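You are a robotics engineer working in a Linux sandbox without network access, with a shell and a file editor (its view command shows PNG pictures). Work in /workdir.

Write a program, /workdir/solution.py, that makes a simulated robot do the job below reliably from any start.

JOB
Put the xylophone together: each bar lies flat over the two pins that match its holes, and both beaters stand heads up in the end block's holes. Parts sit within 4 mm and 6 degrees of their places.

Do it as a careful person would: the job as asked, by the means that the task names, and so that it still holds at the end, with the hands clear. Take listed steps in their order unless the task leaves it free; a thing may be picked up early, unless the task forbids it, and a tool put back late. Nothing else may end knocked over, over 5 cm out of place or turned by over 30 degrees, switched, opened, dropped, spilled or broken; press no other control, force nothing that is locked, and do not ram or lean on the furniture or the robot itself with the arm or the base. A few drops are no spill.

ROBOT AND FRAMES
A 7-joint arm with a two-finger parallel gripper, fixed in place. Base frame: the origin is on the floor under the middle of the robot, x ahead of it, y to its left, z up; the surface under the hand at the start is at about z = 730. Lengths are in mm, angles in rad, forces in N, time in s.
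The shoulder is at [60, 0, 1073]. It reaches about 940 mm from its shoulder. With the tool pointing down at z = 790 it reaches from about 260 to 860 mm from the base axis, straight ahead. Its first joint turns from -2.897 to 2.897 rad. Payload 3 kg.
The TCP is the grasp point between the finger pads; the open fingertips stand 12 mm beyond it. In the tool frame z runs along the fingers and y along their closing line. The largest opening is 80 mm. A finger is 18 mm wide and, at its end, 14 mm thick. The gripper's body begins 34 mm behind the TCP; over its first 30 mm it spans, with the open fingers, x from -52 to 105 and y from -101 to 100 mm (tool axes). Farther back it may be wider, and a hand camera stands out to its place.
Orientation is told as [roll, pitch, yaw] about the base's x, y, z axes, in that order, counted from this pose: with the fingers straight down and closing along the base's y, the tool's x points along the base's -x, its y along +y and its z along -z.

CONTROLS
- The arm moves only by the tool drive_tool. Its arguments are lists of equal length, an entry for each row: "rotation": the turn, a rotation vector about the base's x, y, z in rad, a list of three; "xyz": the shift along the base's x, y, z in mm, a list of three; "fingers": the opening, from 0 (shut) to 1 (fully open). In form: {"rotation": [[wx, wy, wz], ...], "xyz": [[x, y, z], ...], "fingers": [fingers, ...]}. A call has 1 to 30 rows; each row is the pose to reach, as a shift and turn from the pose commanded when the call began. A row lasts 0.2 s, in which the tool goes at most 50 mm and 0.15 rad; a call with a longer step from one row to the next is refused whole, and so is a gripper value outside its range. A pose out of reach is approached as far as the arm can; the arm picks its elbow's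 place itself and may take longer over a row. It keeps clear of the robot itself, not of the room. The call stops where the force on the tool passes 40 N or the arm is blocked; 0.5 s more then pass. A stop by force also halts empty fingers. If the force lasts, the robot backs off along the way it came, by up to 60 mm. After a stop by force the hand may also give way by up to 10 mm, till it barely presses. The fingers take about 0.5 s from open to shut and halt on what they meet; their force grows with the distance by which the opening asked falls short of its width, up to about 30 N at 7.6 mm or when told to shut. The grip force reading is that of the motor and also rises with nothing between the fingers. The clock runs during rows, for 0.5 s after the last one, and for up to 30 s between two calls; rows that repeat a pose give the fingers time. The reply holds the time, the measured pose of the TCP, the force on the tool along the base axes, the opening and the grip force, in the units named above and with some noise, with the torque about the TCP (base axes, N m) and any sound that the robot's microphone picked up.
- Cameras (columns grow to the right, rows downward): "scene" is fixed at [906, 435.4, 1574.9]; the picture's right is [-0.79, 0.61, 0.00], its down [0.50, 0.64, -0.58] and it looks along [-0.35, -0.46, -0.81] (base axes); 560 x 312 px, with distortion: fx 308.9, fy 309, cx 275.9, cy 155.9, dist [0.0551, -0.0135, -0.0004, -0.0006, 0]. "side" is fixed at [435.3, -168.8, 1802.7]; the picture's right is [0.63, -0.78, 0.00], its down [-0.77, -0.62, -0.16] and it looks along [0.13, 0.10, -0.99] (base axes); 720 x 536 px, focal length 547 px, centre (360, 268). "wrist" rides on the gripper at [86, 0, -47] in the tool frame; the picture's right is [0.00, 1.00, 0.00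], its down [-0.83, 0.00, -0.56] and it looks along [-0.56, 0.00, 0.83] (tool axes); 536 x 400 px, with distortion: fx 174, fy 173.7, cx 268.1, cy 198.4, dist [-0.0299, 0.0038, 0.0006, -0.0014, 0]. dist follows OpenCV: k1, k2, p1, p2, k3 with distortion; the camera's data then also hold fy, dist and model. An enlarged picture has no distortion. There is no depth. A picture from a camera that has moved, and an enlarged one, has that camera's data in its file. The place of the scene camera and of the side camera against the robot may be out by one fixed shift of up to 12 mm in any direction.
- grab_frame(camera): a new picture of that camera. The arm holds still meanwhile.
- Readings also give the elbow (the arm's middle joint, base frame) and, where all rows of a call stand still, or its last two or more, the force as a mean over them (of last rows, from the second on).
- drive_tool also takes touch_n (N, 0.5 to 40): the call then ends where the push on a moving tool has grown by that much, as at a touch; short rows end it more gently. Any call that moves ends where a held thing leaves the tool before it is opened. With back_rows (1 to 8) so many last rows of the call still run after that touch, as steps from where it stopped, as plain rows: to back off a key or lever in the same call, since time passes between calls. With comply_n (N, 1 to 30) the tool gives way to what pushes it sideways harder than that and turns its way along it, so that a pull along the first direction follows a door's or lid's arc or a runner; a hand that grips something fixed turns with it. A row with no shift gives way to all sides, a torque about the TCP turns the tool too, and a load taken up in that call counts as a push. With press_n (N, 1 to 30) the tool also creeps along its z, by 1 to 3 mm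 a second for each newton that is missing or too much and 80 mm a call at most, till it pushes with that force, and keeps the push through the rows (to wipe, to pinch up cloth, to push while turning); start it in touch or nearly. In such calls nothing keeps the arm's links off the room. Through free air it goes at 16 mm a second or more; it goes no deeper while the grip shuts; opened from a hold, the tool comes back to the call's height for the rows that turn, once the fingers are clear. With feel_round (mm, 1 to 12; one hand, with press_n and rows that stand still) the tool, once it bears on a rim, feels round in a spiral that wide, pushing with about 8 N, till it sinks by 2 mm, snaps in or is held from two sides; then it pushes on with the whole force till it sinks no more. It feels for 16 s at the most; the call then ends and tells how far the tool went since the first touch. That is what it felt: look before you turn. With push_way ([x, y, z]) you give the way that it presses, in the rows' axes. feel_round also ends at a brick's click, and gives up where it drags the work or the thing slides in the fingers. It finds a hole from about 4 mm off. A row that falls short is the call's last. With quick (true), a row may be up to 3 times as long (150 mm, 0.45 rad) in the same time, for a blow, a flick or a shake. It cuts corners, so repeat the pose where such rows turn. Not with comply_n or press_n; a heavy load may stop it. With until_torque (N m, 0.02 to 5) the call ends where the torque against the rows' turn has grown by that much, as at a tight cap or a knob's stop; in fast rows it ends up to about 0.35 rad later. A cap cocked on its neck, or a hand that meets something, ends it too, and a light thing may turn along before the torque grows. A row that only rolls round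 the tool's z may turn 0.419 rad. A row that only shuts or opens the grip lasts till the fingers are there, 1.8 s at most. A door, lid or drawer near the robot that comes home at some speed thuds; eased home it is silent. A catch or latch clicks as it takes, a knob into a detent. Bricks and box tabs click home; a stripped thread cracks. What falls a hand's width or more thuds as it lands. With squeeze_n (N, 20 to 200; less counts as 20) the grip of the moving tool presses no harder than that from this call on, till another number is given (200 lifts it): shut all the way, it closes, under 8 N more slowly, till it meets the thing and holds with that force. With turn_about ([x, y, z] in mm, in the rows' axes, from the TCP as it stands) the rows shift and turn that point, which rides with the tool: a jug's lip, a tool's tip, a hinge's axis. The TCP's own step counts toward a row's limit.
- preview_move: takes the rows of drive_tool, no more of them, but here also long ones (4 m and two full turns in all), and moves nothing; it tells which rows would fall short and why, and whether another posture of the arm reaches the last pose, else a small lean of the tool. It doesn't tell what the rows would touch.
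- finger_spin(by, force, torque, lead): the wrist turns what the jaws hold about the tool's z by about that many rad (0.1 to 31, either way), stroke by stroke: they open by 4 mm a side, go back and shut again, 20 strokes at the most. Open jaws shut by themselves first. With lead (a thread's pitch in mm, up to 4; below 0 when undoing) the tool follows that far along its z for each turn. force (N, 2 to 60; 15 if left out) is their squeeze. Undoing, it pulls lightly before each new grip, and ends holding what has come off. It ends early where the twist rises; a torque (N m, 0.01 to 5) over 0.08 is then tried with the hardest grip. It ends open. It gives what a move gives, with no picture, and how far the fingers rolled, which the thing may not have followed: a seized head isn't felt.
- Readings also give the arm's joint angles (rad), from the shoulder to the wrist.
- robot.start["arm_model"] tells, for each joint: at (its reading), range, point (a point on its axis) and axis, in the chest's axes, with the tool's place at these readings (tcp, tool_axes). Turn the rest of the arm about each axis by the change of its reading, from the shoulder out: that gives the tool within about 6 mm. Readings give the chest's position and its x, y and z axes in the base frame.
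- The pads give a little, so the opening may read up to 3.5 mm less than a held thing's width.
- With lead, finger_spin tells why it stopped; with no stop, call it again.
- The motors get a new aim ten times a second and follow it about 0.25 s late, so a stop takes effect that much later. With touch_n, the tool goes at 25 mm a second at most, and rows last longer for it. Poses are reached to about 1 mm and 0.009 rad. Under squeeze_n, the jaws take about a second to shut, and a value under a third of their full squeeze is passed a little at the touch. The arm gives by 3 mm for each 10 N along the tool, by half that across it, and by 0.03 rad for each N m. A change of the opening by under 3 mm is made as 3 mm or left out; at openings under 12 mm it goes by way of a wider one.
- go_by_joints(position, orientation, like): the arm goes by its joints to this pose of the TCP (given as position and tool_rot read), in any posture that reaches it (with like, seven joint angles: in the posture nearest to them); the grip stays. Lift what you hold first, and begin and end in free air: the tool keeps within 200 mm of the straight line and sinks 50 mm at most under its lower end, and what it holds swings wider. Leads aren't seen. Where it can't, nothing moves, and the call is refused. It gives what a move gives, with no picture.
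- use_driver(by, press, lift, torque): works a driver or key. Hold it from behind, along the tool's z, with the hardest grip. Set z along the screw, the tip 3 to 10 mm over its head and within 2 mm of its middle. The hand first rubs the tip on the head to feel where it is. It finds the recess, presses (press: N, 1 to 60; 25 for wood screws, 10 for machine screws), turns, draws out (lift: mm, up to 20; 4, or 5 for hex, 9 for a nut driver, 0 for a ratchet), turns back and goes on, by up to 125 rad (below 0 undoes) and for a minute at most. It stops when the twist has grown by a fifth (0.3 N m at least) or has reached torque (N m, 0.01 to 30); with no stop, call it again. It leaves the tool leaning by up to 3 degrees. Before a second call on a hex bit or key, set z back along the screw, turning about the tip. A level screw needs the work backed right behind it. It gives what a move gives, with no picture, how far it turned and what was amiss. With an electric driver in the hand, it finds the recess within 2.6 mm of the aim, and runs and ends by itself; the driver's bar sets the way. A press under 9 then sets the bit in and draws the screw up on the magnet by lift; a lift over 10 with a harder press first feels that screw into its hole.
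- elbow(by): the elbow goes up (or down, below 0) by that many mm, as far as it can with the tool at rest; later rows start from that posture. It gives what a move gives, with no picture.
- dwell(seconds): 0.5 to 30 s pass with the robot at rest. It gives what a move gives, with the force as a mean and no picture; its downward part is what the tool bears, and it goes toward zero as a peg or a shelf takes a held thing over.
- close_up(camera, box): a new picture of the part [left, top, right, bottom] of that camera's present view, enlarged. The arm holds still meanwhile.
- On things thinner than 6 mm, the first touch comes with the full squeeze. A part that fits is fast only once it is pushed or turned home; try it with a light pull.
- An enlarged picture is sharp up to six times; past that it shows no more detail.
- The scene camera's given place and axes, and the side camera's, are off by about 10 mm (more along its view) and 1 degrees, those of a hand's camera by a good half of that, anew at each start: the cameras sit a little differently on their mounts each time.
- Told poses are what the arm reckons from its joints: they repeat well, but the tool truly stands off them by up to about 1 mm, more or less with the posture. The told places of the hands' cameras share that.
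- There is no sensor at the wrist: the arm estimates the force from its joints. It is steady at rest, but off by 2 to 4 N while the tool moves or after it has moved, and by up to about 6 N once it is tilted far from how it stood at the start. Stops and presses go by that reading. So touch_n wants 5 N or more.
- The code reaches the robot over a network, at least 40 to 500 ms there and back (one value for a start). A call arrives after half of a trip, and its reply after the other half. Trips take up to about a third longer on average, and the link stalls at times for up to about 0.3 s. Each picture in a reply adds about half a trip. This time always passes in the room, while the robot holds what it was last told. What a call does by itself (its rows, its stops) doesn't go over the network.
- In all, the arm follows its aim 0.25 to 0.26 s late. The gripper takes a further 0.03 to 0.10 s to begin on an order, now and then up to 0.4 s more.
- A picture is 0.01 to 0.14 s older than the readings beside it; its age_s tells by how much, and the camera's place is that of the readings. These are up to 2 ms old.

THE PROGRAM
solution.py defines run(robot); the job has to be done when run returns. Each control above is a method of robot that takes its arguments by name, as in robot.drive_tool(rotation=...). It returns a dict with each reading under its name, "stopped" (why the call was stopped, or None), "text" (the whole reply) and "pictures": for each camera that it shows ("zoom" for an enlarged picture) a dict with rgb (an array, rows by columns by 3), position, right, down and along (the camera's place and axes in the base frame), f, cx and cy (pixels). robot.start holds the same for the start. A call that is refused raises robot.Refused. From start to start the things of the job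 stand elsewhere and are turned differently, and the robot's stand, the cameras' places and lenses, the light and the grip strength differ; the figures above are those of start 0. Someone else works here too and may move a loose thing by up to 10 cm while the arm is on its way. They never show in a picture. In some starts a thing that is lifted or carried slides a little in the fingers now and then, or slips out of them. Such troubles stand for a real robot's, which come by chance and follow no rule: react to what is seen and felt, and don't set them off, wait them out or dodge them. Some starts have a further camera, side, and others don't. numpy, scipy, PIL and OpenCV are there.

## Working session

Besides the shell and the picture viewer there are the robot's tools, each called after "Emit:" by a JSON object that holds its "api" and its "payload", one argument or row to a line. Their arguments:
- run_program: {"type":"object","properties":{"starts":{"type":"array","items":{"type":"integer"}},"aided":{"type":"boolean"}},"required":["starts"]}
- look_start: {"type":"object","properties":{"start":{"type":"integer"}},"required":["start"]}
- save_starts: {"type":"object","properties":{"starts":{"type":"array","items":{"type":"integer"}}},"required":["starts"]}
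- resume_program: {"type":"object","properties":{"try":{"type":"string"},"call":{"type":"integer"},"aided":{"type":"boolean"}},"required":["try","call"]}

Start 0 reads:
time: 0.0
position: [503.7, -132.8, 1059.0]
tool_rot: [0.0, 0.0, -0.002]
contact_force: [0.0, 0.0, 0.0]
moment: [0.0, 0.0, 0.0]
gripper_width: 80.1
gripper_force: 0.1
joint angles: [0.094, -0.255, -0.368, 2.365, -0.106, 1.018, -0.206]
elbow: [57.1, -30.0, 1398.2]
chest position: [-0.1, -0.1, 1073.1]
chest axes: [[1.0, 0.0, 0.0], [0.0, 1.0, 0.0], [0.0, 0.0, 1.0]]
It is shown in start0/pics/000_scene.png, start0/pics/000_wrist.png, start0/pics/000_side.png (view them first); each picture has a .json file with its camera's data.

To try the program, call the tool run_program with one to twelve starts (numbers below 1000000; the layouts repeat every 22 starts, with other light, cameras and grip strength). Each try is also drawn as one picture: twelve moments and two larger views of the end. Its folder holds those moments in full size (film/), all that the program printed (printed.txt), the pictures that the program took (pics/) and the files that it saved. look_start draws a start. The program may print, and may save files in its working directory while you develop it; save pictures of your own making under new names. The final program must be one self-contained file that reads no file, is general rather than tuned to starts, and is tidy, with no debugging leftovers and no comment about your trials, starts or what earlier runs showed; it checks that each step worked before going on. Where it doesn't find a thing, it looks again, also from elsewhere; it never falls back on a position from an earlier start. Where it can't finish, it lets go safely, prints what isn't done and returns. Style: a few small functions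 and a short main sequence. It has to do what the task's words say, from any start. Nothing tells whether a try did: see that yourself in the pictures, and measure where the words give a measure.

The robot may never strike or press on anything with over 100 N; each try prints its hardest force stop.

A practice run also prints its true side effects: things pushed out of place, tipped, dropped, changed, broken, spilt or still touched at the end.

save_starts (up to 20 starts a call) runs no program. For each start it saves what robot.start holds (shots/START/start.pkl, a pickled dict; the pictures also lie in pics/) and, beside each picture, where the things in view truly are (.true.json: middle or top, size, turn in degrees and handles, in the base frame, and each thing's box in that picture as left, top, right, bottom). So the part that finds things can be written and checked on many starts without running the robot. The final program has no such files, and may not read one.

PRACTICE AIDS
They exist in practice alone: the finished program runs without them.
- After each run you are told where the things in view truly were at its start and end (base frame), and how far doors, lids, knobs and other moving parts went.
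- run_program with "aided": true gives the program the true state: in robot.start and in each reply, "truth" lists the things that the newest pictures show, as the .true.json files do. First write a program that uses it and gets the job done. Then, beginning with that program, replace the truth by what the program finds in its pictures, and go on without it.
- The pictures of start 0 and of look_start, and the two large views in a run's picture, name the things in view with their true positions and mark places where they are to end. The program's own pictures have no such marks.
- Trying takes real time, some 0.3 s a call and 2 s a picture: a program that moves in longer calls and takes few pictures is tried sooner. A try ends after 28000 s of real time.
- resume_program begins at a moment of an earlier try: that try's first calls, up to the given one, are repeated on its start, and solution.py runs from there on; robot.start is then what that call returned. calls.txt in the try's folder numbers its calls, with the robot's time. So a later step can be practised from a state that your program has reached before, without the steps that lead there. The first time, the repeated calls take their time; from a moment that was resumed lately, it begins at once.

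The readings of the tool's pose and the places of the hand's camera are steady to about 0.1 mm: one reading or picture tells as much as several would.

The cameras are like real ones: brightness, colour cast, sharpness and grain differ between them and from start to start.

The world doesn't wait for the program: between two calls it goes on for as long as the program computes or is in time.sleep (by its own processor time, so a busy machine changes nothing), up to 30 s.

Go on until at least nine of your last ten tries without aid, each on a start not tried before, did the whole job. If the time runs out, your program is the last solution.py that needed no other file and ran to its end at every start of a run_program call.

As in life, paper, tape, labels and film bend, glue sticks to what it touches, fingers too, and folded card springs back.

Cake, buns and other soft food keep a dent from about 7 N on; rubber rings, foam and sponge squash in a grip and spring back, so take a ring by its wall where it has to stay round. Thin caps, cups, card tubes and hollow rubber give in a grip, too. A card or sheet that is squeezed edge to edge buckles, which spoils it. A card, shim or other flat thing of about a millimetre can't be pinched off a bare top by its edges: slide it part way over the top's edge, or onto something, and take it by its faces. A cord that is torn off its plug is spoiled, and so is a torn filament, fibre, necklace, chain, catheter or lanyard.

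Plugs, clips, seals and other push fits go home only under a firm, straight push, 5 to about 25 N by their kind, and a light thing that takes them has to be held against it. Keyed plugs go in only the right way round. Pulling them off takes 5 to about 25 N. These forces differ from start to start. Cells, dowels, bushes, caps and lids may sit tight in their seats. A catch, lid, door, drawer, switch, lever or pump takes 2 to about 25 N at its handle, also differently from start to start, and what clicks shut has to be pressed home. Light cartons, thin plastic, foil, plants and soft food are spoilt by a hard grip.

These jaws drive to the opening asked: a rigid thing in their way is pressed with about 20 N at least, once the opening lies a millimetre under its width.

```bash
cd /workdir; ls -laR . | head -50; cat start0/pics/*.json; nproc; free -g; python3 -c "import cv2, scipy, numpy, sys; print(cv2.__version__, scipy.__version__, numpy.__version__, sys.version)"
```

```text
.:
total 16
drwxr-xr-x  4 agent agent 4096 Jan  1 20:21 .
drwxr-xr-x 22 root  root  4096 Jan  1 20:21 ..
drwxr-xr-x  2 agent agent 4096 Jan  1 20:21 pics
drwxr-xr-x  3 agent agent 4096 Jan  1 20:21 start0

./pics:
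total 8
drwxr-xr-x 2 agent agent 4096 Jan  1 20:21 .
drwxr-xr-x 4 agent agent 4096 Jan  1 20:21 ..

./start0:
total 12
drwxr-xr-x 3 agent agent 4096 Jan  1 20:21 .
drwxr-xr-x 4 agent agent 4096 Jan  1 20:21 ..
drwxr-xr-x 2 agent agent 4096 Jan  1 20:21 pics

./start0/pics:
total 1196
drwxr-xr-x 2 agent agent   4096 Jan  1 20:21 .
drwxr-xr-x 3 agent agent   4096 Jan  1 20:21 ..
-rw-r--r-- 1 agent agent    276 Jan  1  1970 000_scene.json
-rw-r--r-- 1 agent agent 310794 Jan  1  1970 000_scene.png
-rw-r--r-- 1 agent agent    196 Jan  1  1970 000_side.json
-rw-r--r-- 1 agent agent 579258 Jan  1  1970 000_side.png
-rw-r--r-- 1 agent agent    274 Jan  1  1970 000_wrist.json
-rw-r--r-- 1 agent agent 310525 Jan  1  1970 000_wrist.png
{"position": [906.0, 435.4, 1574.9], "right": [-0.7919, 0.6106, 0.0], "down": [0.4969, 0.6444, -0.5812], "along": [-0.3549, -0.4603, -0.8138], "f": 308.9, "cx": 275.9, "cy": 155.9, "fy": 309.0, "dist": [0.0551, -0.0135, -0.0004, -0.0006, 0], "model": "radial", "age_s": 0.061}{"position": [435.3, -168.8, 1802.7], "right": [0.6292, -0.7772, 0.0], "down": [-0.7668, -0.6208, -0.1633], "along": [0.1269, 0.1027, -0.9866], "f": 547.1, "cx": 360.0, "cy": 268.0, "age_s": 0.05}{"position": [418.2, -131.6, 1106.3], "right": [-0.0002, 1.0, -0.001], "down": [0.8269, 0.0008, 0.5623], "along": [0.5623, -0.0007, -0.8269], "f": 174.0, "cx": 268.1, "cy": 198.4, "fy": 173.7, "dist": [-0.0299, 0.0038, 0.0006, -0.0014, 0], "model": "radial", "age_s": 0.023}2
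               total        used        free      shared  buff/cache   available
Mem:               3           0           3           0           0           3
Swap:              0           0           0
4.12.0 1.16.1 2.3.5 3.13.15 (main, Aug  5 2026, 12:25:43) [GCC 15.3.0]
```

View /workdir/start0/pics/000_scene.png

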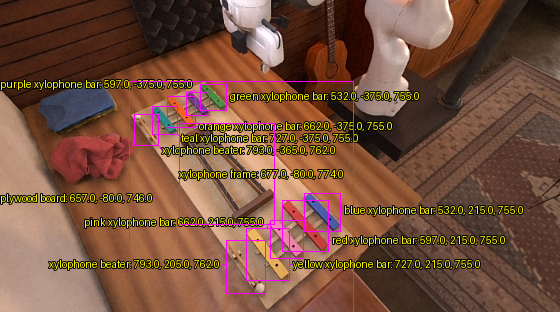

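View /workdir/start0/pics/000_wrist.png

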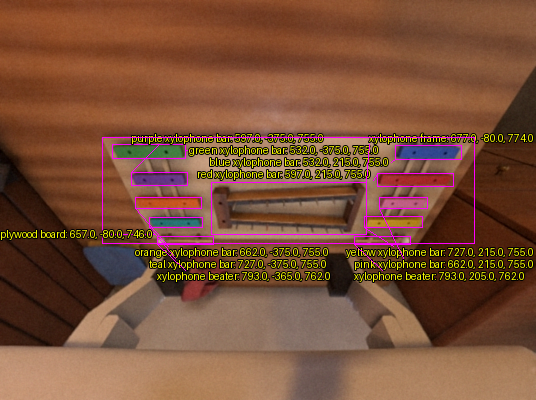

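View /workdir/start0/pics/000_side.png

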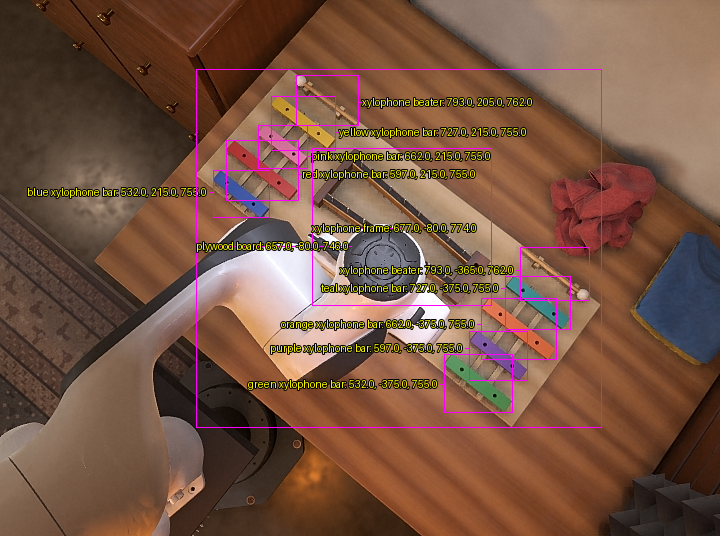

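Emit:
{"api": "save_starts", "payload": {
  "starts": [0,1,2,3,4,5,6,7,8,9,10,11]
}}

```text
shots/0: start.pkl, pics/000_scene.true.json, pics/000_wrist.true.json, pics/000_side.true.json
shots/1: start.pkl, pics/000_scene.true.json, pics/000_wrist.true.json, pics/000_side.true.json
shots/2: start.pkl, pics/000_scene.true.json, pics/000_wrist.true.json, pics/000_side.true.json
shots/3: start.pkl, pics/000_scene.true.json, pics/000_wrist.true.json, pics/000_side.true.json
shots/4: start.pkl, pics/000_scene.true.json, pics/000_wrist.true.json, pics/000_side.true.json
shots/5: start.pkl, pics/000_scene.true.json, pics/000_wrist.true.json, pics/000_side.true.json
shots/6: start.pkl, pics/000_scene.true.json, pics/000_wrist.true.json, pics/000_side.true.json
shots/7: start.pkl, pics/000_scene.true.json, pics/000_wrist.true.json, pics/000_side.true.json
shots/8: start.pkl, pics/000_scene.true.json, pics/000_wrist.true.json, pics/000_side.true.json
shots/9: start.pkl, pics/000_scene.true.json, pics/000_wrist.true.json, pics/000_side.true.json
shots/10: start.pkl, pics/000_scene.true.json, pics/000_wrist.true.json, pics/000_side.true.json
shots/11: start.pkl, pics/000_scene.true.json, pics/000_wrist.true.json, pics/000_side.true.json
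```

```bash
cd /workdir; ls -R shots | head -40; cat shots/0/pics/*side*.true.json
```

```text
shots:
0
1
10
11
2
3
4
5
6
7
8
9

shots/0:
pics
start.pkl

shots/0/pics:
000_scene.json
000_scene.png
000_scene.true.json
000_side.json
000_side.png
000_side.true.json
000_wrist.json
000_wrist.png
000_wrist.true.json

shots/1:
pics
start.pkl

shots/1/pics:
000_scene.json
000_scene.png
000_scene.true.json
000_side.json
000_side.png
000_side.true.json
{"time_s": 0.0, "things": [{"name": "red xylophone bar", "centre": [597.0, 215.0, 755.0], "size": [165.0, 25.0, 13.0], "yaw": -90.0, "tilt": 0, "foot_top_z": [749.0, 762.0], "box": [226, 140, 298, 200]}, {"name": "orange xylophone bar", "centre": [662.0, -375.0, 755.0], "size": [157.0, 25.0, 13.0], "yaw": -90.0, "tilt": 0, "foot_top_z": [749.0, 762.0], "box": [481, 298, 556, 359]}, {"name": "yellow xylophone bar", "centre": [727.0, 215.0, 755.0], "size": [149.0, 25.0, 13.0], "yaw": -90.0, "tilt": 0, "foot_top_z": [749.0, 762.0], "box": [271, 96, 335, 150]}, {"name": "green xylophone bar", "centre": [532.0, -375.0, 755.0], "size": [141.0, 25.0, 13.0], "yaw": -90.0, "tilt": 0, "foot_top_z": [749.0, 762.0], "box": [444, 354, 512, 412]}, {"name": "teal xylophone bar", "centre": [727.0, -375.0, 755.0], "size": [133.0, 25.0, 13.0], "yaw": -90.0, "tilt": 0, "foot_top_z": [749.0, 762.0], "box": [505, 276, 570, 329]}, {"name": "blue xylophone bar", "centre": [532.0, 215.0, 755.0], "size": [125.0, 25.0, 13.0], "yaw": -90.0, "tilt": 0, "foot_top_z": [749.0, 762.0], "box": [213, 170, 269, 217]}, {"name": "purple xylophone bar", "centre": [597.0, -375.0, 755.0], "size": [117.0, 25.0, 13.0], "yaw": -90.0, "tilt": 0, "foot_top_z": [749.0, 762.0], "box": [469, 331, 527, 380]}, {"name": "pink xylophone bar", "centre": [662.0, 215.0, 755.0], "size":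 [109.0, 25.0, 13.0], "yaw": -90.0, "tilt": 0, "foot_top_z": [749.0, 762.0], "box": [258, 125, 307, 168]}, {"name": "xylophone beater", "centre": [793.0, 205.0, 762.0], "size": [22.0, 21.0, 159.0], "yaw": 0.0, "tilt": 90, "foot_top_z": [749.0, 775.0], "box": [296, 75, 358, 125]}, {"name": "xylophone beater", "centre": [793.0, -365.0, 762.0], "size": [22.0, 21.0, 159.0], "yaw": 180.0, "tilt": 90, "foot_top_z": [749.0, 775.0], "box": [520, 247, 589, 300]}, {"name": "xylophone frame", "centre": [677.0, -80.0, 774.0], "size": [348.0, 135.0, 64.0], "yaw": -90.0, "tilt": 0, "foot_top_z": [742.0, 805.0], "box": [312, 148, 491, 305]}, {"name": "plywood board", "centre": [657.0, -80.0, 746.0], "size": [800.0, 300.0, 33.0], "yaw": -90.0, "tilt": 0, "foot_top_z": [730.0, 763.0], "box": [196, 69, 601, 427]}]}
```

Emit:
{"api": "save_starts", "payload": {
  "starts": [12,13,14,15,16,17,18,19,20,21]
}}

```text
shots/12: start.pkl, pics/000_scene.true.json, pics/000_wrist.true.json, pics/000_side.true.json
shots/13: start.pkl, pics/000_scene.true.json, pics/000_wrist.true.json, pics/000_side.true.json
shots/14: start.pkl, pics/000_scene.true.json, pics/000_wrist.true.json, pics/000_side.true.json
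shots/15: start.pkl, pics/000_scene.true.json, pics/000_wrist.true.json, pics/000_side.true.json
shots/16: start.pkl, pics/000_scene.true.json, pics/000_wrist.true.json, pics/000_side.true.json
shots/17: start.pkl, pics/000_scene.true.json, pics/000_wrist.true.json, pics/000_side.true.json
shots/18: start.pkl, pics/000_scene.true.json, pics/000_wrist.true.json, pics/000_side.true.json
shots/19: start.pkl, pics/000_scene.true.json, pics/000_wrist.true.json, pics/000_side.true.json
shots/20: start.pkl, pics/000_scene.true.json, pics/000_wrist.true.json, pics/000_side.true.json
shots/21: start.pkl, pics/000_scene.true.json, pics/000_wrist.true.json, pics/000_side.true.json
```

```bash
cd /workdir; cat > show.py <<'E'
import json,glob,pickle,sys
for s in range(22):
    try: st=pickle.load(open(f'shots/{s}/start.pkl','rb'))
    except Exception as e: print(s,e); continue
    if s==0:
        for k,v in st.items():
            if k!='pictures': print(k,v)
    print('=====',s,st['position'],st['tool_rot'],list(st['pictures']),[round(x) for x in st['pictures']['scene']['position']], st['pictures']['wrist']['rgb'].shape,st['pictures']['wrist']['f'], st['pictures']['scene']['rgb'].shape)
    seen={}
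    for f in sorted(glob.glob(f'shots/{s}/pics/*.true.json')):
        for t in json.load(open(f))['things']:
            seen[(t['name'],tuple(t['centre']))]=t
    for t in seen.values(): print('  ',t['name'],t['centre'],t['size'],t['yaw'],t['tilt'],t['foot_top_z'])
E
python3 show.py | head -150
```

```text
stopped None
text time: 0.0
position: [503.7, -132.8, 1059.0]
tool_rot: [0.0, 0.0, -0.002]
contact_force: [0.0, 0.0, 0.0]
moment: [0.0, 0.0, 0.0]
gripper_width: 80.1
gripper_force: 0.1
joint angles: [0.094, -0.255, -0.368, 2.365, -0.106, 1.018, -0.206]
elbow: [57.1, -30.0, 1398.2]
chest position: [-0.1, -0.1, 1073.1]
chest axes: [[1.0, 0.0, 0.0], [0.0, 1.0, 0.0], [0.0, 0.0, 1.0]]
time 0.0
position [503.7, -132.8, 1059.0]
tool_rot [0.0, 0.0, -0.002]
contact_force [0.0, 0.0, 0.0]
moment [0.0, 0.0, 0.0]
gripper_width 80.1
gripper_force 0.1
joint angles [0.094, -0.255, -0.368, 2.365, -0.106, 1.018, -0.206]
elbow [57.1, -30.0, 1398.2]
chest position [-0.1, -0.1, 1073.1]
chest axes [[1.0, 0.0, 0.0], [0.0, 1.0, 0.0], [0.0, 0.0, 1.0]]
arm_model {'at': [0.09407, -0.25552, -0.36809, 2.36562, -0.10647, 1.01735, -0.20577], 'range': [[-2.86234, 2.86234], [-1.72788, 1.72788], [-2.86234, 2.86234], [0.10472, 3.03687], [-2.86234, 2.86234], [-0.57596, 3.12414], [-3.64774, 2.07694]], 'point': [[60.0, 0.0, 0.0], [60.0, 0.0, 0.0], [-19.5, -7.5, 305.7], [57.4, -30.1, 325.2], [417.5, -114.6, 193.2], [417.5, -114.6, 193.2], [503.7, -132.6, 86.2]], 'axis': [[0.0, 0.0, 1.0], [-0.0939, 0.9956, 0.0], [-0.2517, -0.0237, 0.9675], [0.259, 0.9616, 0.091], [0.8327, -0.1746, -0.5254], [0.2056, 0.9786, 0.0006], [0.0004, 0.0006, -1.0]], 'slides': [False, False, False, False, False, False, False], 'tcp': [503.7, -132.6, -13.8], 'tool_axes': [[-1.0, 0.0014, -0.0004], [0.0014, 1.0, 0.0006], [0.0004, 0.0006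, -1.0]]}
===== 0 [503.7, -132.8, 1059.0] [0.0, 0.0, -0.002] ['scene', 'wrist', 'side'] [906, 435, 1575] (400, 536, 3) 174.0 (312, 560, 3)
   red xylophone bar [597.0, 215.0, 755.0] [165.0, 25.0, 13.0] -90.0 0 [749.0, 762.0]
   orange xylophone bar [662.0, -375.0, 755.0] [157.0, 25.0, 13.0] -90.0 0 [749.0, 762.0]
   yellow xylophone bar [727.0, 215.0, 755.0] [149.0, 25.0, 13.0] -90.0 0 [749.0, 762.0]
   green xylophone bar [532.0, -375.0, 755.0] [141.0, 25.0, 13.0] -90.0 0 [749.0, 762.0]
   teal xylophone bar [727.0, -375.0, 755.0] [133.0, 25.0, 13.0] -90.0 0 [749.0, 762.0]
   blue xylophone bar [532.0, 215.0, 755.0] [125.0, 25.0, 13.0] -90.0 0 [749.0, 762.0]
   purple xylophone bar [597.0, -375.0, 755.0] [117.0, 25.0, 13.0] -90.0 0 [749.0, 762.0]
   pink xylophone bar [662.0, 215.0, 755.0] [109.0, 25.0, 13.0] -90.0 0 [749.0, 762.0]
   xylophone beater [793.0, 205.0, 762.0] [22.0, 21.0, 159.0] 0.0 90 [749.0, 775.0]
   xylophone beater [793.0, -365.0, 762.0] [22.0, 21.0, 159.0] 180.0 90 [749.0, 775.0]
   xylophone frame [677.0, -80.0, 774.0] [348.0, 135.0, 64.0] -90.0 0 [742.0, 805.0]
   plywood board [657.0, -80.0, 746.0] [800.0, 300.0, 33.0] -90.0 0 [730.0, 763.0]
===== 1 [387.9, 139.6, 1060.8] [0.0, 0.0, 0.0] ['scene', 'wrist', 'side'] [631, 739, 1362] (400, 536, 3) 174.0 (312, 560, 3)
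   red xylophone bar [547.0, 265.0, 755.0] [165.0, 25.0, 13.0] -90.0 0 [749.0, 762.0]
   orange xylophone bar [612.0, -325.0, 755.0] [157.0, 25.0, 13.0] -90.0 0 [749.0, 762.0]
   yellow xylophone bar [677.0, 265.0, 755.0] [149.0, 25.0, 13.0] -90.0 0 [749.0, 762.0]
   green xylophone bar [482.0, -325.0, 755.0] [141.0, 25.0, 13.0] -90.0 0 [749.0, 762.0]
   teal xylophone bar [677.0, -325.0, 755.0] [133.0, 25.0, 13.0] -90.0 0 [749.0, 762.0]
   blue xylophone bar [482.0, 265.0, 755.0] [125.0, 25.0, 13.0] -90.0 0 [749.0, 762.0]
   purple xylophone bar [547.0, -325.0, 755.0] [117.0, 25.0, 13.0] -90.0 0 [749.0, 762.0]
   pink xylophone bar [612.0, 265.0, 755.0] [109.0, 25.0, 13.0] -90.0 0 [749.0, 762.0]
   xylophone beater [743.0, 255.0, 762.0] [22.0, 21.0, 159.0] 0.0 90 [749.0, 775.0]
   xylophone beater [743.0, -315.0, 762.0] [22.0, 21.0, 159.0] 180.0 90 [749.0, 775.0]
   xylophone frame [627.0, -30.0, 774.0] [348.0, 135.0, 64.0] -90.0 0 [742.0, 805.0]
   plywood board [607.0, -30.0, 746.0] [800.0, 300.0, 33.0] -90.0 0 [730.0, 763.0]
===== 2 [513.7, 34.0, 1092.7] [0.0, 0.002, 0.0] ['scene', 'wrist', 'side'] [479, 719, 1470] (400, 536, 3) 174.0 (312, 560, 3)
   red xylophone bar [597.0, 315.0, 755.0] [165.0, 25.0, 13.0] -90.0 0 [749.0, 762.0]
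   orange xylophone bar [662.0, -275.0, 755.0] [157.0, 25.0, 13.0] -90.0 0 [749.0, 762.0]
   yellow xylophone bar [727.0, 315.0, 755.0] [149.0, 25.0, 13.0] -90.0 0 [749.0, 762.0]
   green xylophone bar [532.0, -275.0, 755.0] [141.0, 25.0, 13.0] -90.0 0 [749.0, 762.0]
   teal xylophone bar [727.0, -275.0, 755.0] [133.0, 25.0, 13.0] -90.0 0 [749.0, 762.0]
   blue xylophone bar [532.0, 315.0, 755.0] [125.0, 25.0, 13.0] -90.0 0 [749.0, 762.0]
   purple xylophone bar [597.0, -275.0, 755.0] [117.0, 25.0, 13.0] -90.0 0 [749.0, 762.0]
   pink xylophone bar [662.0, 315.0, 755.0] [109.0, 25.0, 13.0] -90.0 0 [749.0, 762.0]
   xylophone beater [793.0, 305.0, 762.0] [22.0, 21.0, 159.0] 0.0 90 [749.0, 775.0]
   xylophone beater [793.0, -265.0, 762.0] [22.0, 21.0, 159.0] 180.0 90 [749.0, 775.0]
   xylophone frame [677.0, 20.0, 774.0] [348.0, 135.0, 64.0] -90.0 0 [742.0, 805.0]
   plywood board [657.0, 20.0, 746.0] [800.0, 300.0, 33.0] -90.0 0 [730.0, 763.0]
===== 3 [417.1, 60.4, 1041.2] [0.0, 0.002, 0.0] ['scene', 'wrist', 'side'] [884, -530, 1595] (400, 536, 3) 174.0 (312, 560, 3)
   red xylophone bar [597.0, 265.0, 755.0] [165.0, 25.0, 13.0] -90.0 0 [749.0, 762.0]
   orange xylophone bar [662.0, -325.0, 755.0] [157.0, 25.0, 13.0] -90.0 0 [749.0, 762.0]
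   yellow xylophone bar [727.0, 265.0, 755.0] [149.0, 25.0, 13.0] -90.0 0 [749.0, 762.0]
   green xylophone bar [532.0, -325.0, 755.0] [141.0, 25.0, 13.0] -90.0 0 [749.0, 762.0]
   teal xylophone bar [727.0, -325.0, 755.0] [133.0, 25.0, 13.0] -90.0 0 [749.0, 762.0]
   blue xylophone bar [532.0, 265.0, 755.0] [125.0, 25.0, 13.0] -90.0 0 [749.0, 762.0]
   purple xylophone bar [597.0, -325.0, 755.0] [117.0, 25.0, 13.0] -90.0 0 [749.0, 762.0]
   pink xylophone bar [662.0, 265.0, 755.0] [109.0, 25.0, 13.0] -90.0 0 [749.0, 762.0]
   xylophone beater [793.0, 255.0, 762.0] [22.0, 21.0, 159.0] 0.0 90 [749.0, 775.0]
   xylophone beater [793.0, -315.0, 762.0] [22.0, 21.0, 159.0] 180.0 90 [749.0, 775.0]
   xylophone frame [677.0, -30.0, 774.0] [348.0, 135.0, 64.0] -90.0 0 [742.0, 805.0]
   plywood board [657.0, -30.0, 746.0] [800.0, 300.0, 33.0] -90.0 0 [730.0, 763.0]
===== 4 [373.9, 308.9, 1078.6] [0.0, 0.0, -0.002] ['scene', 'wrist', 'side'] [38, -506, 1492] (400, 536, 3) 174.0 (312, 560, 3)
   red xylophone bar [597.0, 215.0, 755.0] [165.0, 25.0, 13.0] -90.0 0 [749.0, 762.0]
   orange xylophone bar [662.0, -375.0, 755.0] [157.0, 25.0, 13.0] -90.0 0 [749.0, 762.0]
   yellow xylophone bar [727.0, 215.0, 755.0] [149.0, 25.0, 13.0] -90.0 0 [749.0, 762.0]
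   green xylophone bar [532.0, -375.0, 755.0] [141.0, 25.0, 13.0] -90.0 0 [749.0, 762.0]
   teal xylophone bar [727.0, -375.0, 755.0] [133.0, 25.0, 13.0] -90.0 0 [749.0, 762.0]
   blue xylophone bar [532.0, 215.0, 755.0] [125.0, 25.0, 13.0] -90.0 0 [749.0, 762.0]
   purple xylophone bar [597.0, -375.0, 755.0] [117.0, 25.0, 13.0] -90.0 0 [749.0, 762.0]
   pink xylophone bar [662.0, 215.0, 755.0] [109.0, 25.0, 13.0] -90.0 0 [749.0, 762.0]
   xylophone beater [793.0, 205.0, 762.0] [22.0, 21.0, 159.0] 0.0 90 [749.0, 775.0]
   xylophone beater [793.0, -365.0, 762.0] [22.0, 21.0, 159.0] 180.0 90 [749.0, 775.0]
===== 5 [472.6, -75.5, 1039.3] [0.0, 0.0, 0.002] ['scene', 'wrist', 'side'] [348, 588, 1399] (400, 536, 3) 174.0 (312, 560, 3)
   red xylophone bar [597.0, 165.0, 755.0] [165.0, 25.0, 13.0] -90.0 0 [749.0, 762.0]
   orange xylophone bar [662.0, -425.0, 755.0] [157.0, 25.0, 13.0] -90.0 0 [749.0, 762.0]
   yellow xylophone bar [727.0, 165.0, 755.0] [149.0, 25.0, 13.0] -90.0 0 [749.0, 762.0]
   green xylophone bar [532.0, -425.0, 755.0] [141.0, 25.0, 13.0] -90.0 0 [749.0, 762.0]
   teal xylophone bar [727.0, -425.0, 755.0] [133.0, 25.0, 13.0] -90.0 0 [749.0, 762.0]
   blue xylophone bar [532.0, 165.0, 755.0] [125.0, 25.0, 13.0] -90.0 0 [749.0, 762.0]
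   purple xylophone bar [597.0, -425.0, 755.0] [117.0, 25.0, 13.0] -90.0 0 [749.0, 762.0]
   pink xylophone bar [662.0, 165.0, 755.0] [109.0, 25.0, 13.0] -90.0 0 [749.0, 762.0]
   xylophone beater [793.0, 155.0, 762.0] [22.0, 21.0, 159.0] 0.0 90 [749.0, 775.0]
   xylophone beater [793.0, -415.0, 762.0] [22.0, 21.0, 159.0] 180.0 90 [749.0, 775.0]
   xylophone frame [677.0, -130.0, 774.0] [348.0, 135.0, 64.0] -90.0 0 [742.0, 805.0]
   plywood board [657.0, -130.0, 746.0] [800.0, 300.0, 33.0] -90.0 0 [730.0, 763.0]
===== 6 [481.3, 78.7, 1036.9] [0.0, 0.002, 0.0] ['scene', 'wrist', 'side'] [-160, 582, 1543] (400, 536, 3) 174.0 (312, 560, 3)
   red xylophone bar [270.0, 645.0, 755.0] [165.0, 25.0, 13.0] -45.0 0 [749.0, 762.0]
   orange xylophone bar [733.0, 274.0, 755.0] [157.0, 25.0, 13.0] -45.0 0 [749.0, 762.0]
   yellow xylophone bar [362.0, 737.0, 755.0] [149.0, 25.0, 13.0] -45.0 0 [749.0, 762.0]
   green xylophone bar [641.0, 182.0, 755.0] [141.0, 25.0, 13.0] -45.0 0 [749.0, 762.0]
   teal xylophone bar [779.0, 320.0, 755.0] [133.0, 25.0, 13.0] -45.0 0 [749.0, 762.0]
   blue xylophone bar [224.0, 599.0, 755.0] [125.0, 25.0, 13.0] -45.0 0 [749.0, 762.0]
   purple xylophone bar [687.0, 228.0, 755.0] [117.0, 25.0, 13.0] -45.0 0 [749.0, 762.0]
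   pink xylophone bar [316.0, 691.0, 755.0] [109.0, 25.0, 13.0] -45.0 0 [749.0, 762.0]
   xylophone beater [416.0, 776.0, 762.0] [22.0, 21.0, 159.0] 45.0 90 [749.0, 775.0]
   xylophone beater [818.0, 373.0, 762.0] [22.0, 21.0, 159.0] -135.0 90 [749.0, 775.0]
===== 7 [194.3, 433.7, 1062.4] [0.0, 0.0, 0.003] ['scene', 'wrist', 'side'] [-72, 883, 1469] (400, 536, 3) 174.0 (312, 560, 3)
   red xylophone bar [270.0, 645.0, 755.0] [165.0, 25.0, 13.0] -45.0 0 [749.0, 762.0]
   orange xylophone bar [733.0, 274.0, 755.0] [157.0, 25.0, 13.0] -45.0 0 [749.0, 762.0]
   yellow xylophone bar [362.0, 737.0, 755.0] [149.0, 25.0, 13.0] -45.0 0 [749.0, 762.0]
   green xylophone bar [641.0, 182.0, 755.0] [141.0, 25.0, 13.0] -45.0 0 [749.0, 762.0]
   teal xylophone bar [779.0, 320.0, 755.0] [133.0, 25.0, 13.0] -45.0 0 [749.0, 762.0]
   blue xylophone bar [224.0, 599.0, 755.0] [125.0, 25.0, 13.0] -45.0 0 [749.0, 762.0]
   purple xylophone bar [687.0, 228.0, 755.0] [117.0, 25.0, 13.0] -45.0 0 [749.0, 762.0]
   pink xylophone bar [316.0, 691.0, 755.0] [109.0, 25.0, 13.0] -45.0 0 [749.0, 762.0]
   xylophone beater [415.0, 776.0, 762.0] [22.0, 21.0, 159.0] 45.0 90 [749.0, 775.0]
   xylophone beater [818.0, 374.0, 762.0] [22.0, 21.0, 159.0] -135.0 90 [749.0, 775.0]
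===== 8 [528.4, 51.5, 1023.1] [0.0, 0.0, 0.0] ['scene', 'wrist', 'side'] [726, 406, 1623] (400, 536, 3) 174.0 (312, 560, 3)
   red xylophone bar [597.0, 165.0, 755.0] [165.0, 25.0, 13.0] -90.0 0 [749.0, 762.0]
   orange xylophone bar [662.0, -425.0, 755.0] [157.0, 25.0, 13.0] -90.0 0 [749.0, 762.0]
   yellow xylophone bar [727.0, 165.0, 755.0] [149.0, 25.0, 13.0] -90.0 0 [749.0, 762.0]
   green xylophone bar [532.0, -425.0, 755.0] [141.0, 25.0, 13.0] -90.0 0 [749.0, 762.0]
   teal xylophone bar [727.0, -425.0, 755.0] [133.0, 25.0, 13.0] -90.0 0 [749.0, 762.0]
   blue xylophone bar [532.0, 165.0, 755.0] [125.0, 25.0, 13.0] -90.0 0 [749.0, 762.0]
   purple xylophone bar [597.0, -425.0, 755.0] [117.0, 25.0, 13.0] -90.0 0 [749.0, 762.0]
   pink xylophone bar [662.0, 165.0, 755.0] [109.0, 25.0, 13.0] -90.0 0 [749.0, 762.0]
   xylophone beater [793.0, 155.0, 762.0] [22.0, 21.0, 159.0] 0.0 90 [749.0, 775.0]
   xylophone beater [793.0, -415.0, 762.0] [22.0, 21.0, 159.0] 180.0 90 [749.0, 775.0]
   xylophone frame [677.0, -130.0, 774.0] [348.0, 135.0, 64.0] -90.0 0 [742.0, 805.0]
   plywood board [657.0, -130.0, 746.0] [800.0, 300.0, 33.0] -90.0 0 [730.0, 763.0]
===== 9 [315.8, 442.1, 1100.8] [0.0, 0.0, 0.0] ['scene', 'wrist', 'side'] [-34, 896, 1493] (400, 536, 3) 174.0 (312, 560, 3)
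   red xylophone bar [270.0, 645.0, 755.0] [165.0, 25.0, 13.0] -45.0 0 [749.0, 762.0]
   orange xylophone bar [733.0, 274.0, 755.0] [157.0, 25.0, 13.0] -45.0 0 [749.0, 762.0]
   yellow xylophone bar [362.0, 737.0, 755.0] [149.0, 25.0, 13.0] -45.0 0 [749.0, 762.0]
   green xylophone bar [641.0, 182.0, 755.0] [141.0, 25.0, 13.0] -45.0 0 [749.0, 762.0]
   teal xylophone bar [779.0, 320.0, 755.0] [133.0, 25.0, 13.0] -45.0 0 [749.0, 762.0]
   blue xylophone bar [224.0, 599.0, 755.0] [125.0, 25.0, 13.0] -45.0 0 [749.0, 762.0]
   purple xylophone bar [687.0, 228.0, 755.0] [117.0, 25.0, 13.0] -45.0 0 [749.0, 762.0]
   pink xylophone bar [316.0, 691.0, 755.0] [109.0, 25.0, 13.0] -45.0 0 [749.0, 762.0]
   xylophone beater [416.0, 776.0, 762.0] [22.0, 21.0, 159.0] 45.0 90 [749.0, 775.0]
   xylophone beater [818.0, 373.0, 762.0] [22.0, 21.0, 159.0] -135.0 90 [749.0, 775.0]
   xylophone frame [535.0, 493.0, 774.0] [348.0, 135.0, 64.0] -45.0 0 [742.0, 805.0]
   plywood board [521.0, 479.0, 746.0] [800.0, 300.0, 33.0] -45.0 0 [730.0, 763.0]
===== 10 [459.6, 156.2, 997.8] [0.0, 0.0, 0.0] ['scene', 'wrist', 'side'] [938, -504, 1546] (400, 536, 3) 174.0 (312, 560, 3)
   red xylophone bar [597.0, 315.0, 755.0] [165.0, 25.0, 13.0] -90.0 0 [749.0, 762.0]Exception ignored on flushing sys.stdout:
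BrokenPipeError: [Errno 32] Broken pipe
```

```bash
cd /workdir; python3 show.py | grep -E "=====|red x|green x|frame|board" | tail -62; python3 - <<'E'
from PIL import Image
for cam,cols in (('wrist',4),('scene',4)):
    ims=[Image.open(f'shots/{s}/pics/000_{cam}.png') for s in range(22)]
    w,h=ims[0].size
    for part,(a,b) in enumerate(((0,12),(12,22))):
        M=Image.new('RGB',(w*cols,h*3))
        for i,im in enumerate(ims[a:b]): M.paste(im,((i%cols)*w,(i//cols)*h))
        M.save(f'm_{cam}{part}.png')
E
```

```text
   green xylophone bar [532.0, -425.0, 755.0] [141.0, 25.0, 13.0] -90.0 0 [749.0, 762.0]
   xylophone frame [677.0, -130.0, 774.0] [348.0, 135.0, 64.0] -90.0 0 [742.0, 805.0]
   plywood board [657.0, -130.0, 746.0] [800.0, 300.0, 33.0] -90.0 0 [730.0, 763.0]
===== 9 [315.8, 442.1, 1100.8] [0.0, 0.0, 0.0] ['scene', 'wrist', 'side'] [-34, 896, 1493] (400, 536, 3) 174.0 (312, 560, 3)
   red xylophone bar [270.0, 645.0, 755.0] [165.0, 25.0, 13.0] -45.0 0 [749.0, 762.0]
   green xylophone bar [641.0, 182.0, 755.0] [141.0, 25.0, 13.0] -45.0 0 [749.0, 762.0]
   xylophone frame [535.0, 493.0, 774.0] [348.0, 135.0, 64.0] -45.0 0 [742.0, 805.0]
   plywood board [521.0, 479.0, 746.0] [800.0, 300.0, 33.0] -45.0 0 [730.0, 763.0]
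===== 10 [459.6, 156.2, 997.8] [0.0, 0.0, 0.0] ['scene', 'wrist', 'side'] [938, -504, 1546] (400, 536, 3) 174.0 (312, 560, 3)
   red xylophone bar [597.0, 315.0, 755.0] [165.0, 25.0, 13.0] -90.0 0 [749.0, 762.0]
   green xylophone bar [532.0, -275.0, 755.0] [141.0, 25.0, 13.0] -90.0 0 [749.0, 762.0]
   xylophone frame [677.0, 20.0, 774.0] [348.0, 135.0, 64.0] -90.0 0 [742.0, 805.0]
   plywood board [657.0, 20.0, 746.0] [800.0, 300.0, 33.0] -90.0 0 [730.0, 763.0]
===== 11 [424.0, 236.6, 1025.8] [-0.002, 0.0, 0.002] ['scene', 'wrist', 'side'] [773, 563, 1512] (400, 536, 3) 174.0 (312, 560, 3)
   red xylophone bar [597.0, 215.0, 755.0] [165.0, 25.0, 13.0] -90.0 0 [749.0, 762.0]
   green xylophone bar [532.0, -375.0, 755.0] [141.0, 25.0, 13.0] -90.0 0 [749.0, 762.0]
===== 12 [385.7, 69.7, 1079.8] [0.0, 0.0, 0.0] ['scene', 'wrist', 'side'] [634, -498, 1648] (400, 536, 3) 174.0 (312, 560, 3)
   red xylophone bar [597.0, 315.0, 755.0] [165.0, 25.0, 13.0] -90.0 0 [749.0, 762.0]
   green xylophone bar [532.0, -275.0, 755.0] [141.0, 25.0, 13.0] -90.0 0 [749.0, 762.0]
   xylophone frame [677.0, 20.0, 774.0] [348.0, 135.0, 64.0] -90.0 0 [742.0, 805.0]
   plywood board [657.0, 20.0, 746.0] [800.0, 300.0, 33.0] -90.0 0 [730.0, 763.0]
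===== 13 [472.5, -18.1, 995.9] [0.0, 0.002, -0.002] ['scene', 'wrist', 'side'] [798, 528, 1586] (400, 536, 3) 174.0 (312, 560, 3)
   red xylophone bar [597.0, 265.0, 755.0] [165.0, 25.0, 13.0] -90.0 0 [749.0, 762.0]
   green xylophone bar [532.0, -325.0, 755.0] [141.0, 25.0, 13.0] -90.0 0 [749.0, 762.0]
   xylophone frame [677.0, -30.0, 774.0] [348.0, 135.0, 64.0] -90.0 0 [742.0, 805.0]
   plywood board [657.0, -30.0, 746.0] [800.0, 300.0, 33.0] -90.0 0 [730.0, 763.0]
===== 14 [364.4, -258.5, 995.3] [0.0, 0.0, -0.002] ['scene', 'wrist', 'side'] [564, 501, 1602] (400, 536, 3) 174.0 (312, 560, 3)
   red xylophone bar [547.0, 215.0, 755.0] [165.0, 25.0, 13.0] -90.0 0 [749.0, 762.0]
   green xylophone bar [482.0, -375.0, 755.0] [141.0, 25.0, 13.0] -90.0 0 [749.0, 762.0]
   xylophone frame [627.0, -80.0, 774.0] [348.0, 135.0, 64.0] -90.0 0 [742.0, 805.0]
   plywood board [607.0, -80.0, 746.0] [800.0, 300.0, 33.0] -90.0 0 [730.0, 763.0]
===== 15 [385.7, -294.1, 1050.2] [0.0, 0.0, 0.002] ['scene', 'wrist', 'side'] [743, 567, 1500] (400, 536, 3) 174.0 (312, 560, 3)
   red xylophone bar [547.0, 215.0, 755.0] [165.0, 25.0, 13.0] -90.0 0 [749.0, 762.0]
   green xylophone bar [482.0, -375.0, 755.0] [141.0, 25.0, 13.0] -90.0 0 [749.0, 762.0]
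   xylophone frame [627.0, -80.0, 774.0] [348.0, 135.0, 64.0] -90.0 0 [742.0, 805.0]
   plywood board [607.0, -80.0, 746.0] [800.0, 300.0, 33.0] -90.0 0 [730.0, 763.0]
===== 16 [384.9, 295.3, 1005.6] [0.002, 0.002, -0.005] ['scene', 'wrist', 'side'] [570, 546, 1561] (400, 536, 3) 174.0 (312, 560, 3)
   red xylophone bar [597.0, 215.0, 755.0] [165.0, 25.0, 13.0] -90.0 0 [749.0, 762.0]
   green xylophone bar [532.0, -375.0, 755.0] [141.0, 25.0, 13.0] -90.0 0 [749.0, 762.0]
===== 17 [486.5, -45.6, 1048.1] [0.0, -0.002, 0.0] ['scene', 'wrist', 'side'] [763, 595, 1534] (400, 536, 3) 174.0 (312, 560, 3)
   red xylophone bar [597.0, 265.0, 755.0] [165.0, 25.0, 13.0] -90.0 0 [749.0, 762.0]
   green xylophone bar [532.0, -325.0, 755.0] [141.0, 25.0, 13.0] -90.0 0 [749.0, 762.0]
   xylophone frame [677.0, -30.0, 774.0] [348.0, 135.0, 64.0] -90.0 0 [742.0, 805.0]
   plywood board [657.0, -30.0, 746.0] [800.0, 300.0, 33.0] -90.0 0 [730.0, 763.0]
===== 18 [331.5, 375.3, 1083.3] [0.0, 0.0, -0.002] ['scene', 'wrist', 'side'] [758, 723, 1446] (400, 536, 3) 174.0 (312, 560, 3)
   red xylophone bar [597.0, 315.0, 755.0] [165.0, 25.0, 13.0] -90.0 0 [749.0, 762.0]
   green xylophone bar [532.0, -275.0, 755.0] [141.0, 25.0, 13.0] -90.0 0 [749.0, 762.0]
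===== 19 [480.8, 65.5, 1052.5] [0.0, 0.0, 0.0] ['scene', 'wrist', 'side'] [108, 628, 1424] (400, 536, 3) 174.0 (312, 560, 3)
   red xylophone bar [547.0, 315.0, 755.0] [165.0, 25.0, 13.0] -90.0 0 [749.0, 762.0]
   green xylophone bar [482.0, -275.0, 755.0] [141.0, 25.0, 13.0] -90.0 0 [749.0, 762.0]
   xylophone frame [627.0, 20.0, 774.0] [348.0, 135.0, 64.0] -90.0 0 [742.0, 805.0]
   plywood board [607.0, 20.0, 746.0] [800.0, 300.0, 33.0] -90.0 0 [730.0, 763.0]
===== 20 [479.9, 76.4, 1031.5] [0.0, 0.0, 0.0] ['scene', 'wrist', 'side'] [630, -538, 1656] (400, 536, 3) 174.0 (312, 560, 3)
   red xylophone bar [597.0, 265.0, 755.0] [165.0, 25.0, 13.0] -90.0 0 [749.0, 762.0]
   green xylophone bar [532.0, -325.0, 755.0] [141.0, 25.0, 13.0] -90.0 0 [749.0, 762.0]
   xylophone frame [677.0, -30.0, 774.0] [348.0, 135.0, 64.0] -90.0 0 [742.0, 805.0]
   plywood board [657.0, -30.0, 746.0] [800.0, 300.0, 33.0] -90.0 0 [730.0, 763.0]
===== 21 [385.4, -294.5, 1022.5] [0.0, 0.0, 0.0] ['scene', 'wrist', 'side'] [33, 748, 1578] (400, 536, 3) 174.0 (312, 560, 3)
   red xylophone bar [547.0, 115.0, 755.0] [165.0, 25.0, 13.0] -90.0 0 [749.0, 762.0]
   green xylophone bar [482.0, -475.0, 755.0] [141.0, 25.0, 13.0] -90.0 0 [749.0, 762.0]
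   xylophone frame [627.0, -180.0, 774.0] [348.0, 135.0, 64.0] -90.0 0 [742.0, 805.0]
   plywood board [607.0, -180.0, 746.0] [800.0, 300.0, 33.0] -90.0 0 [730.0, 763.0]
```

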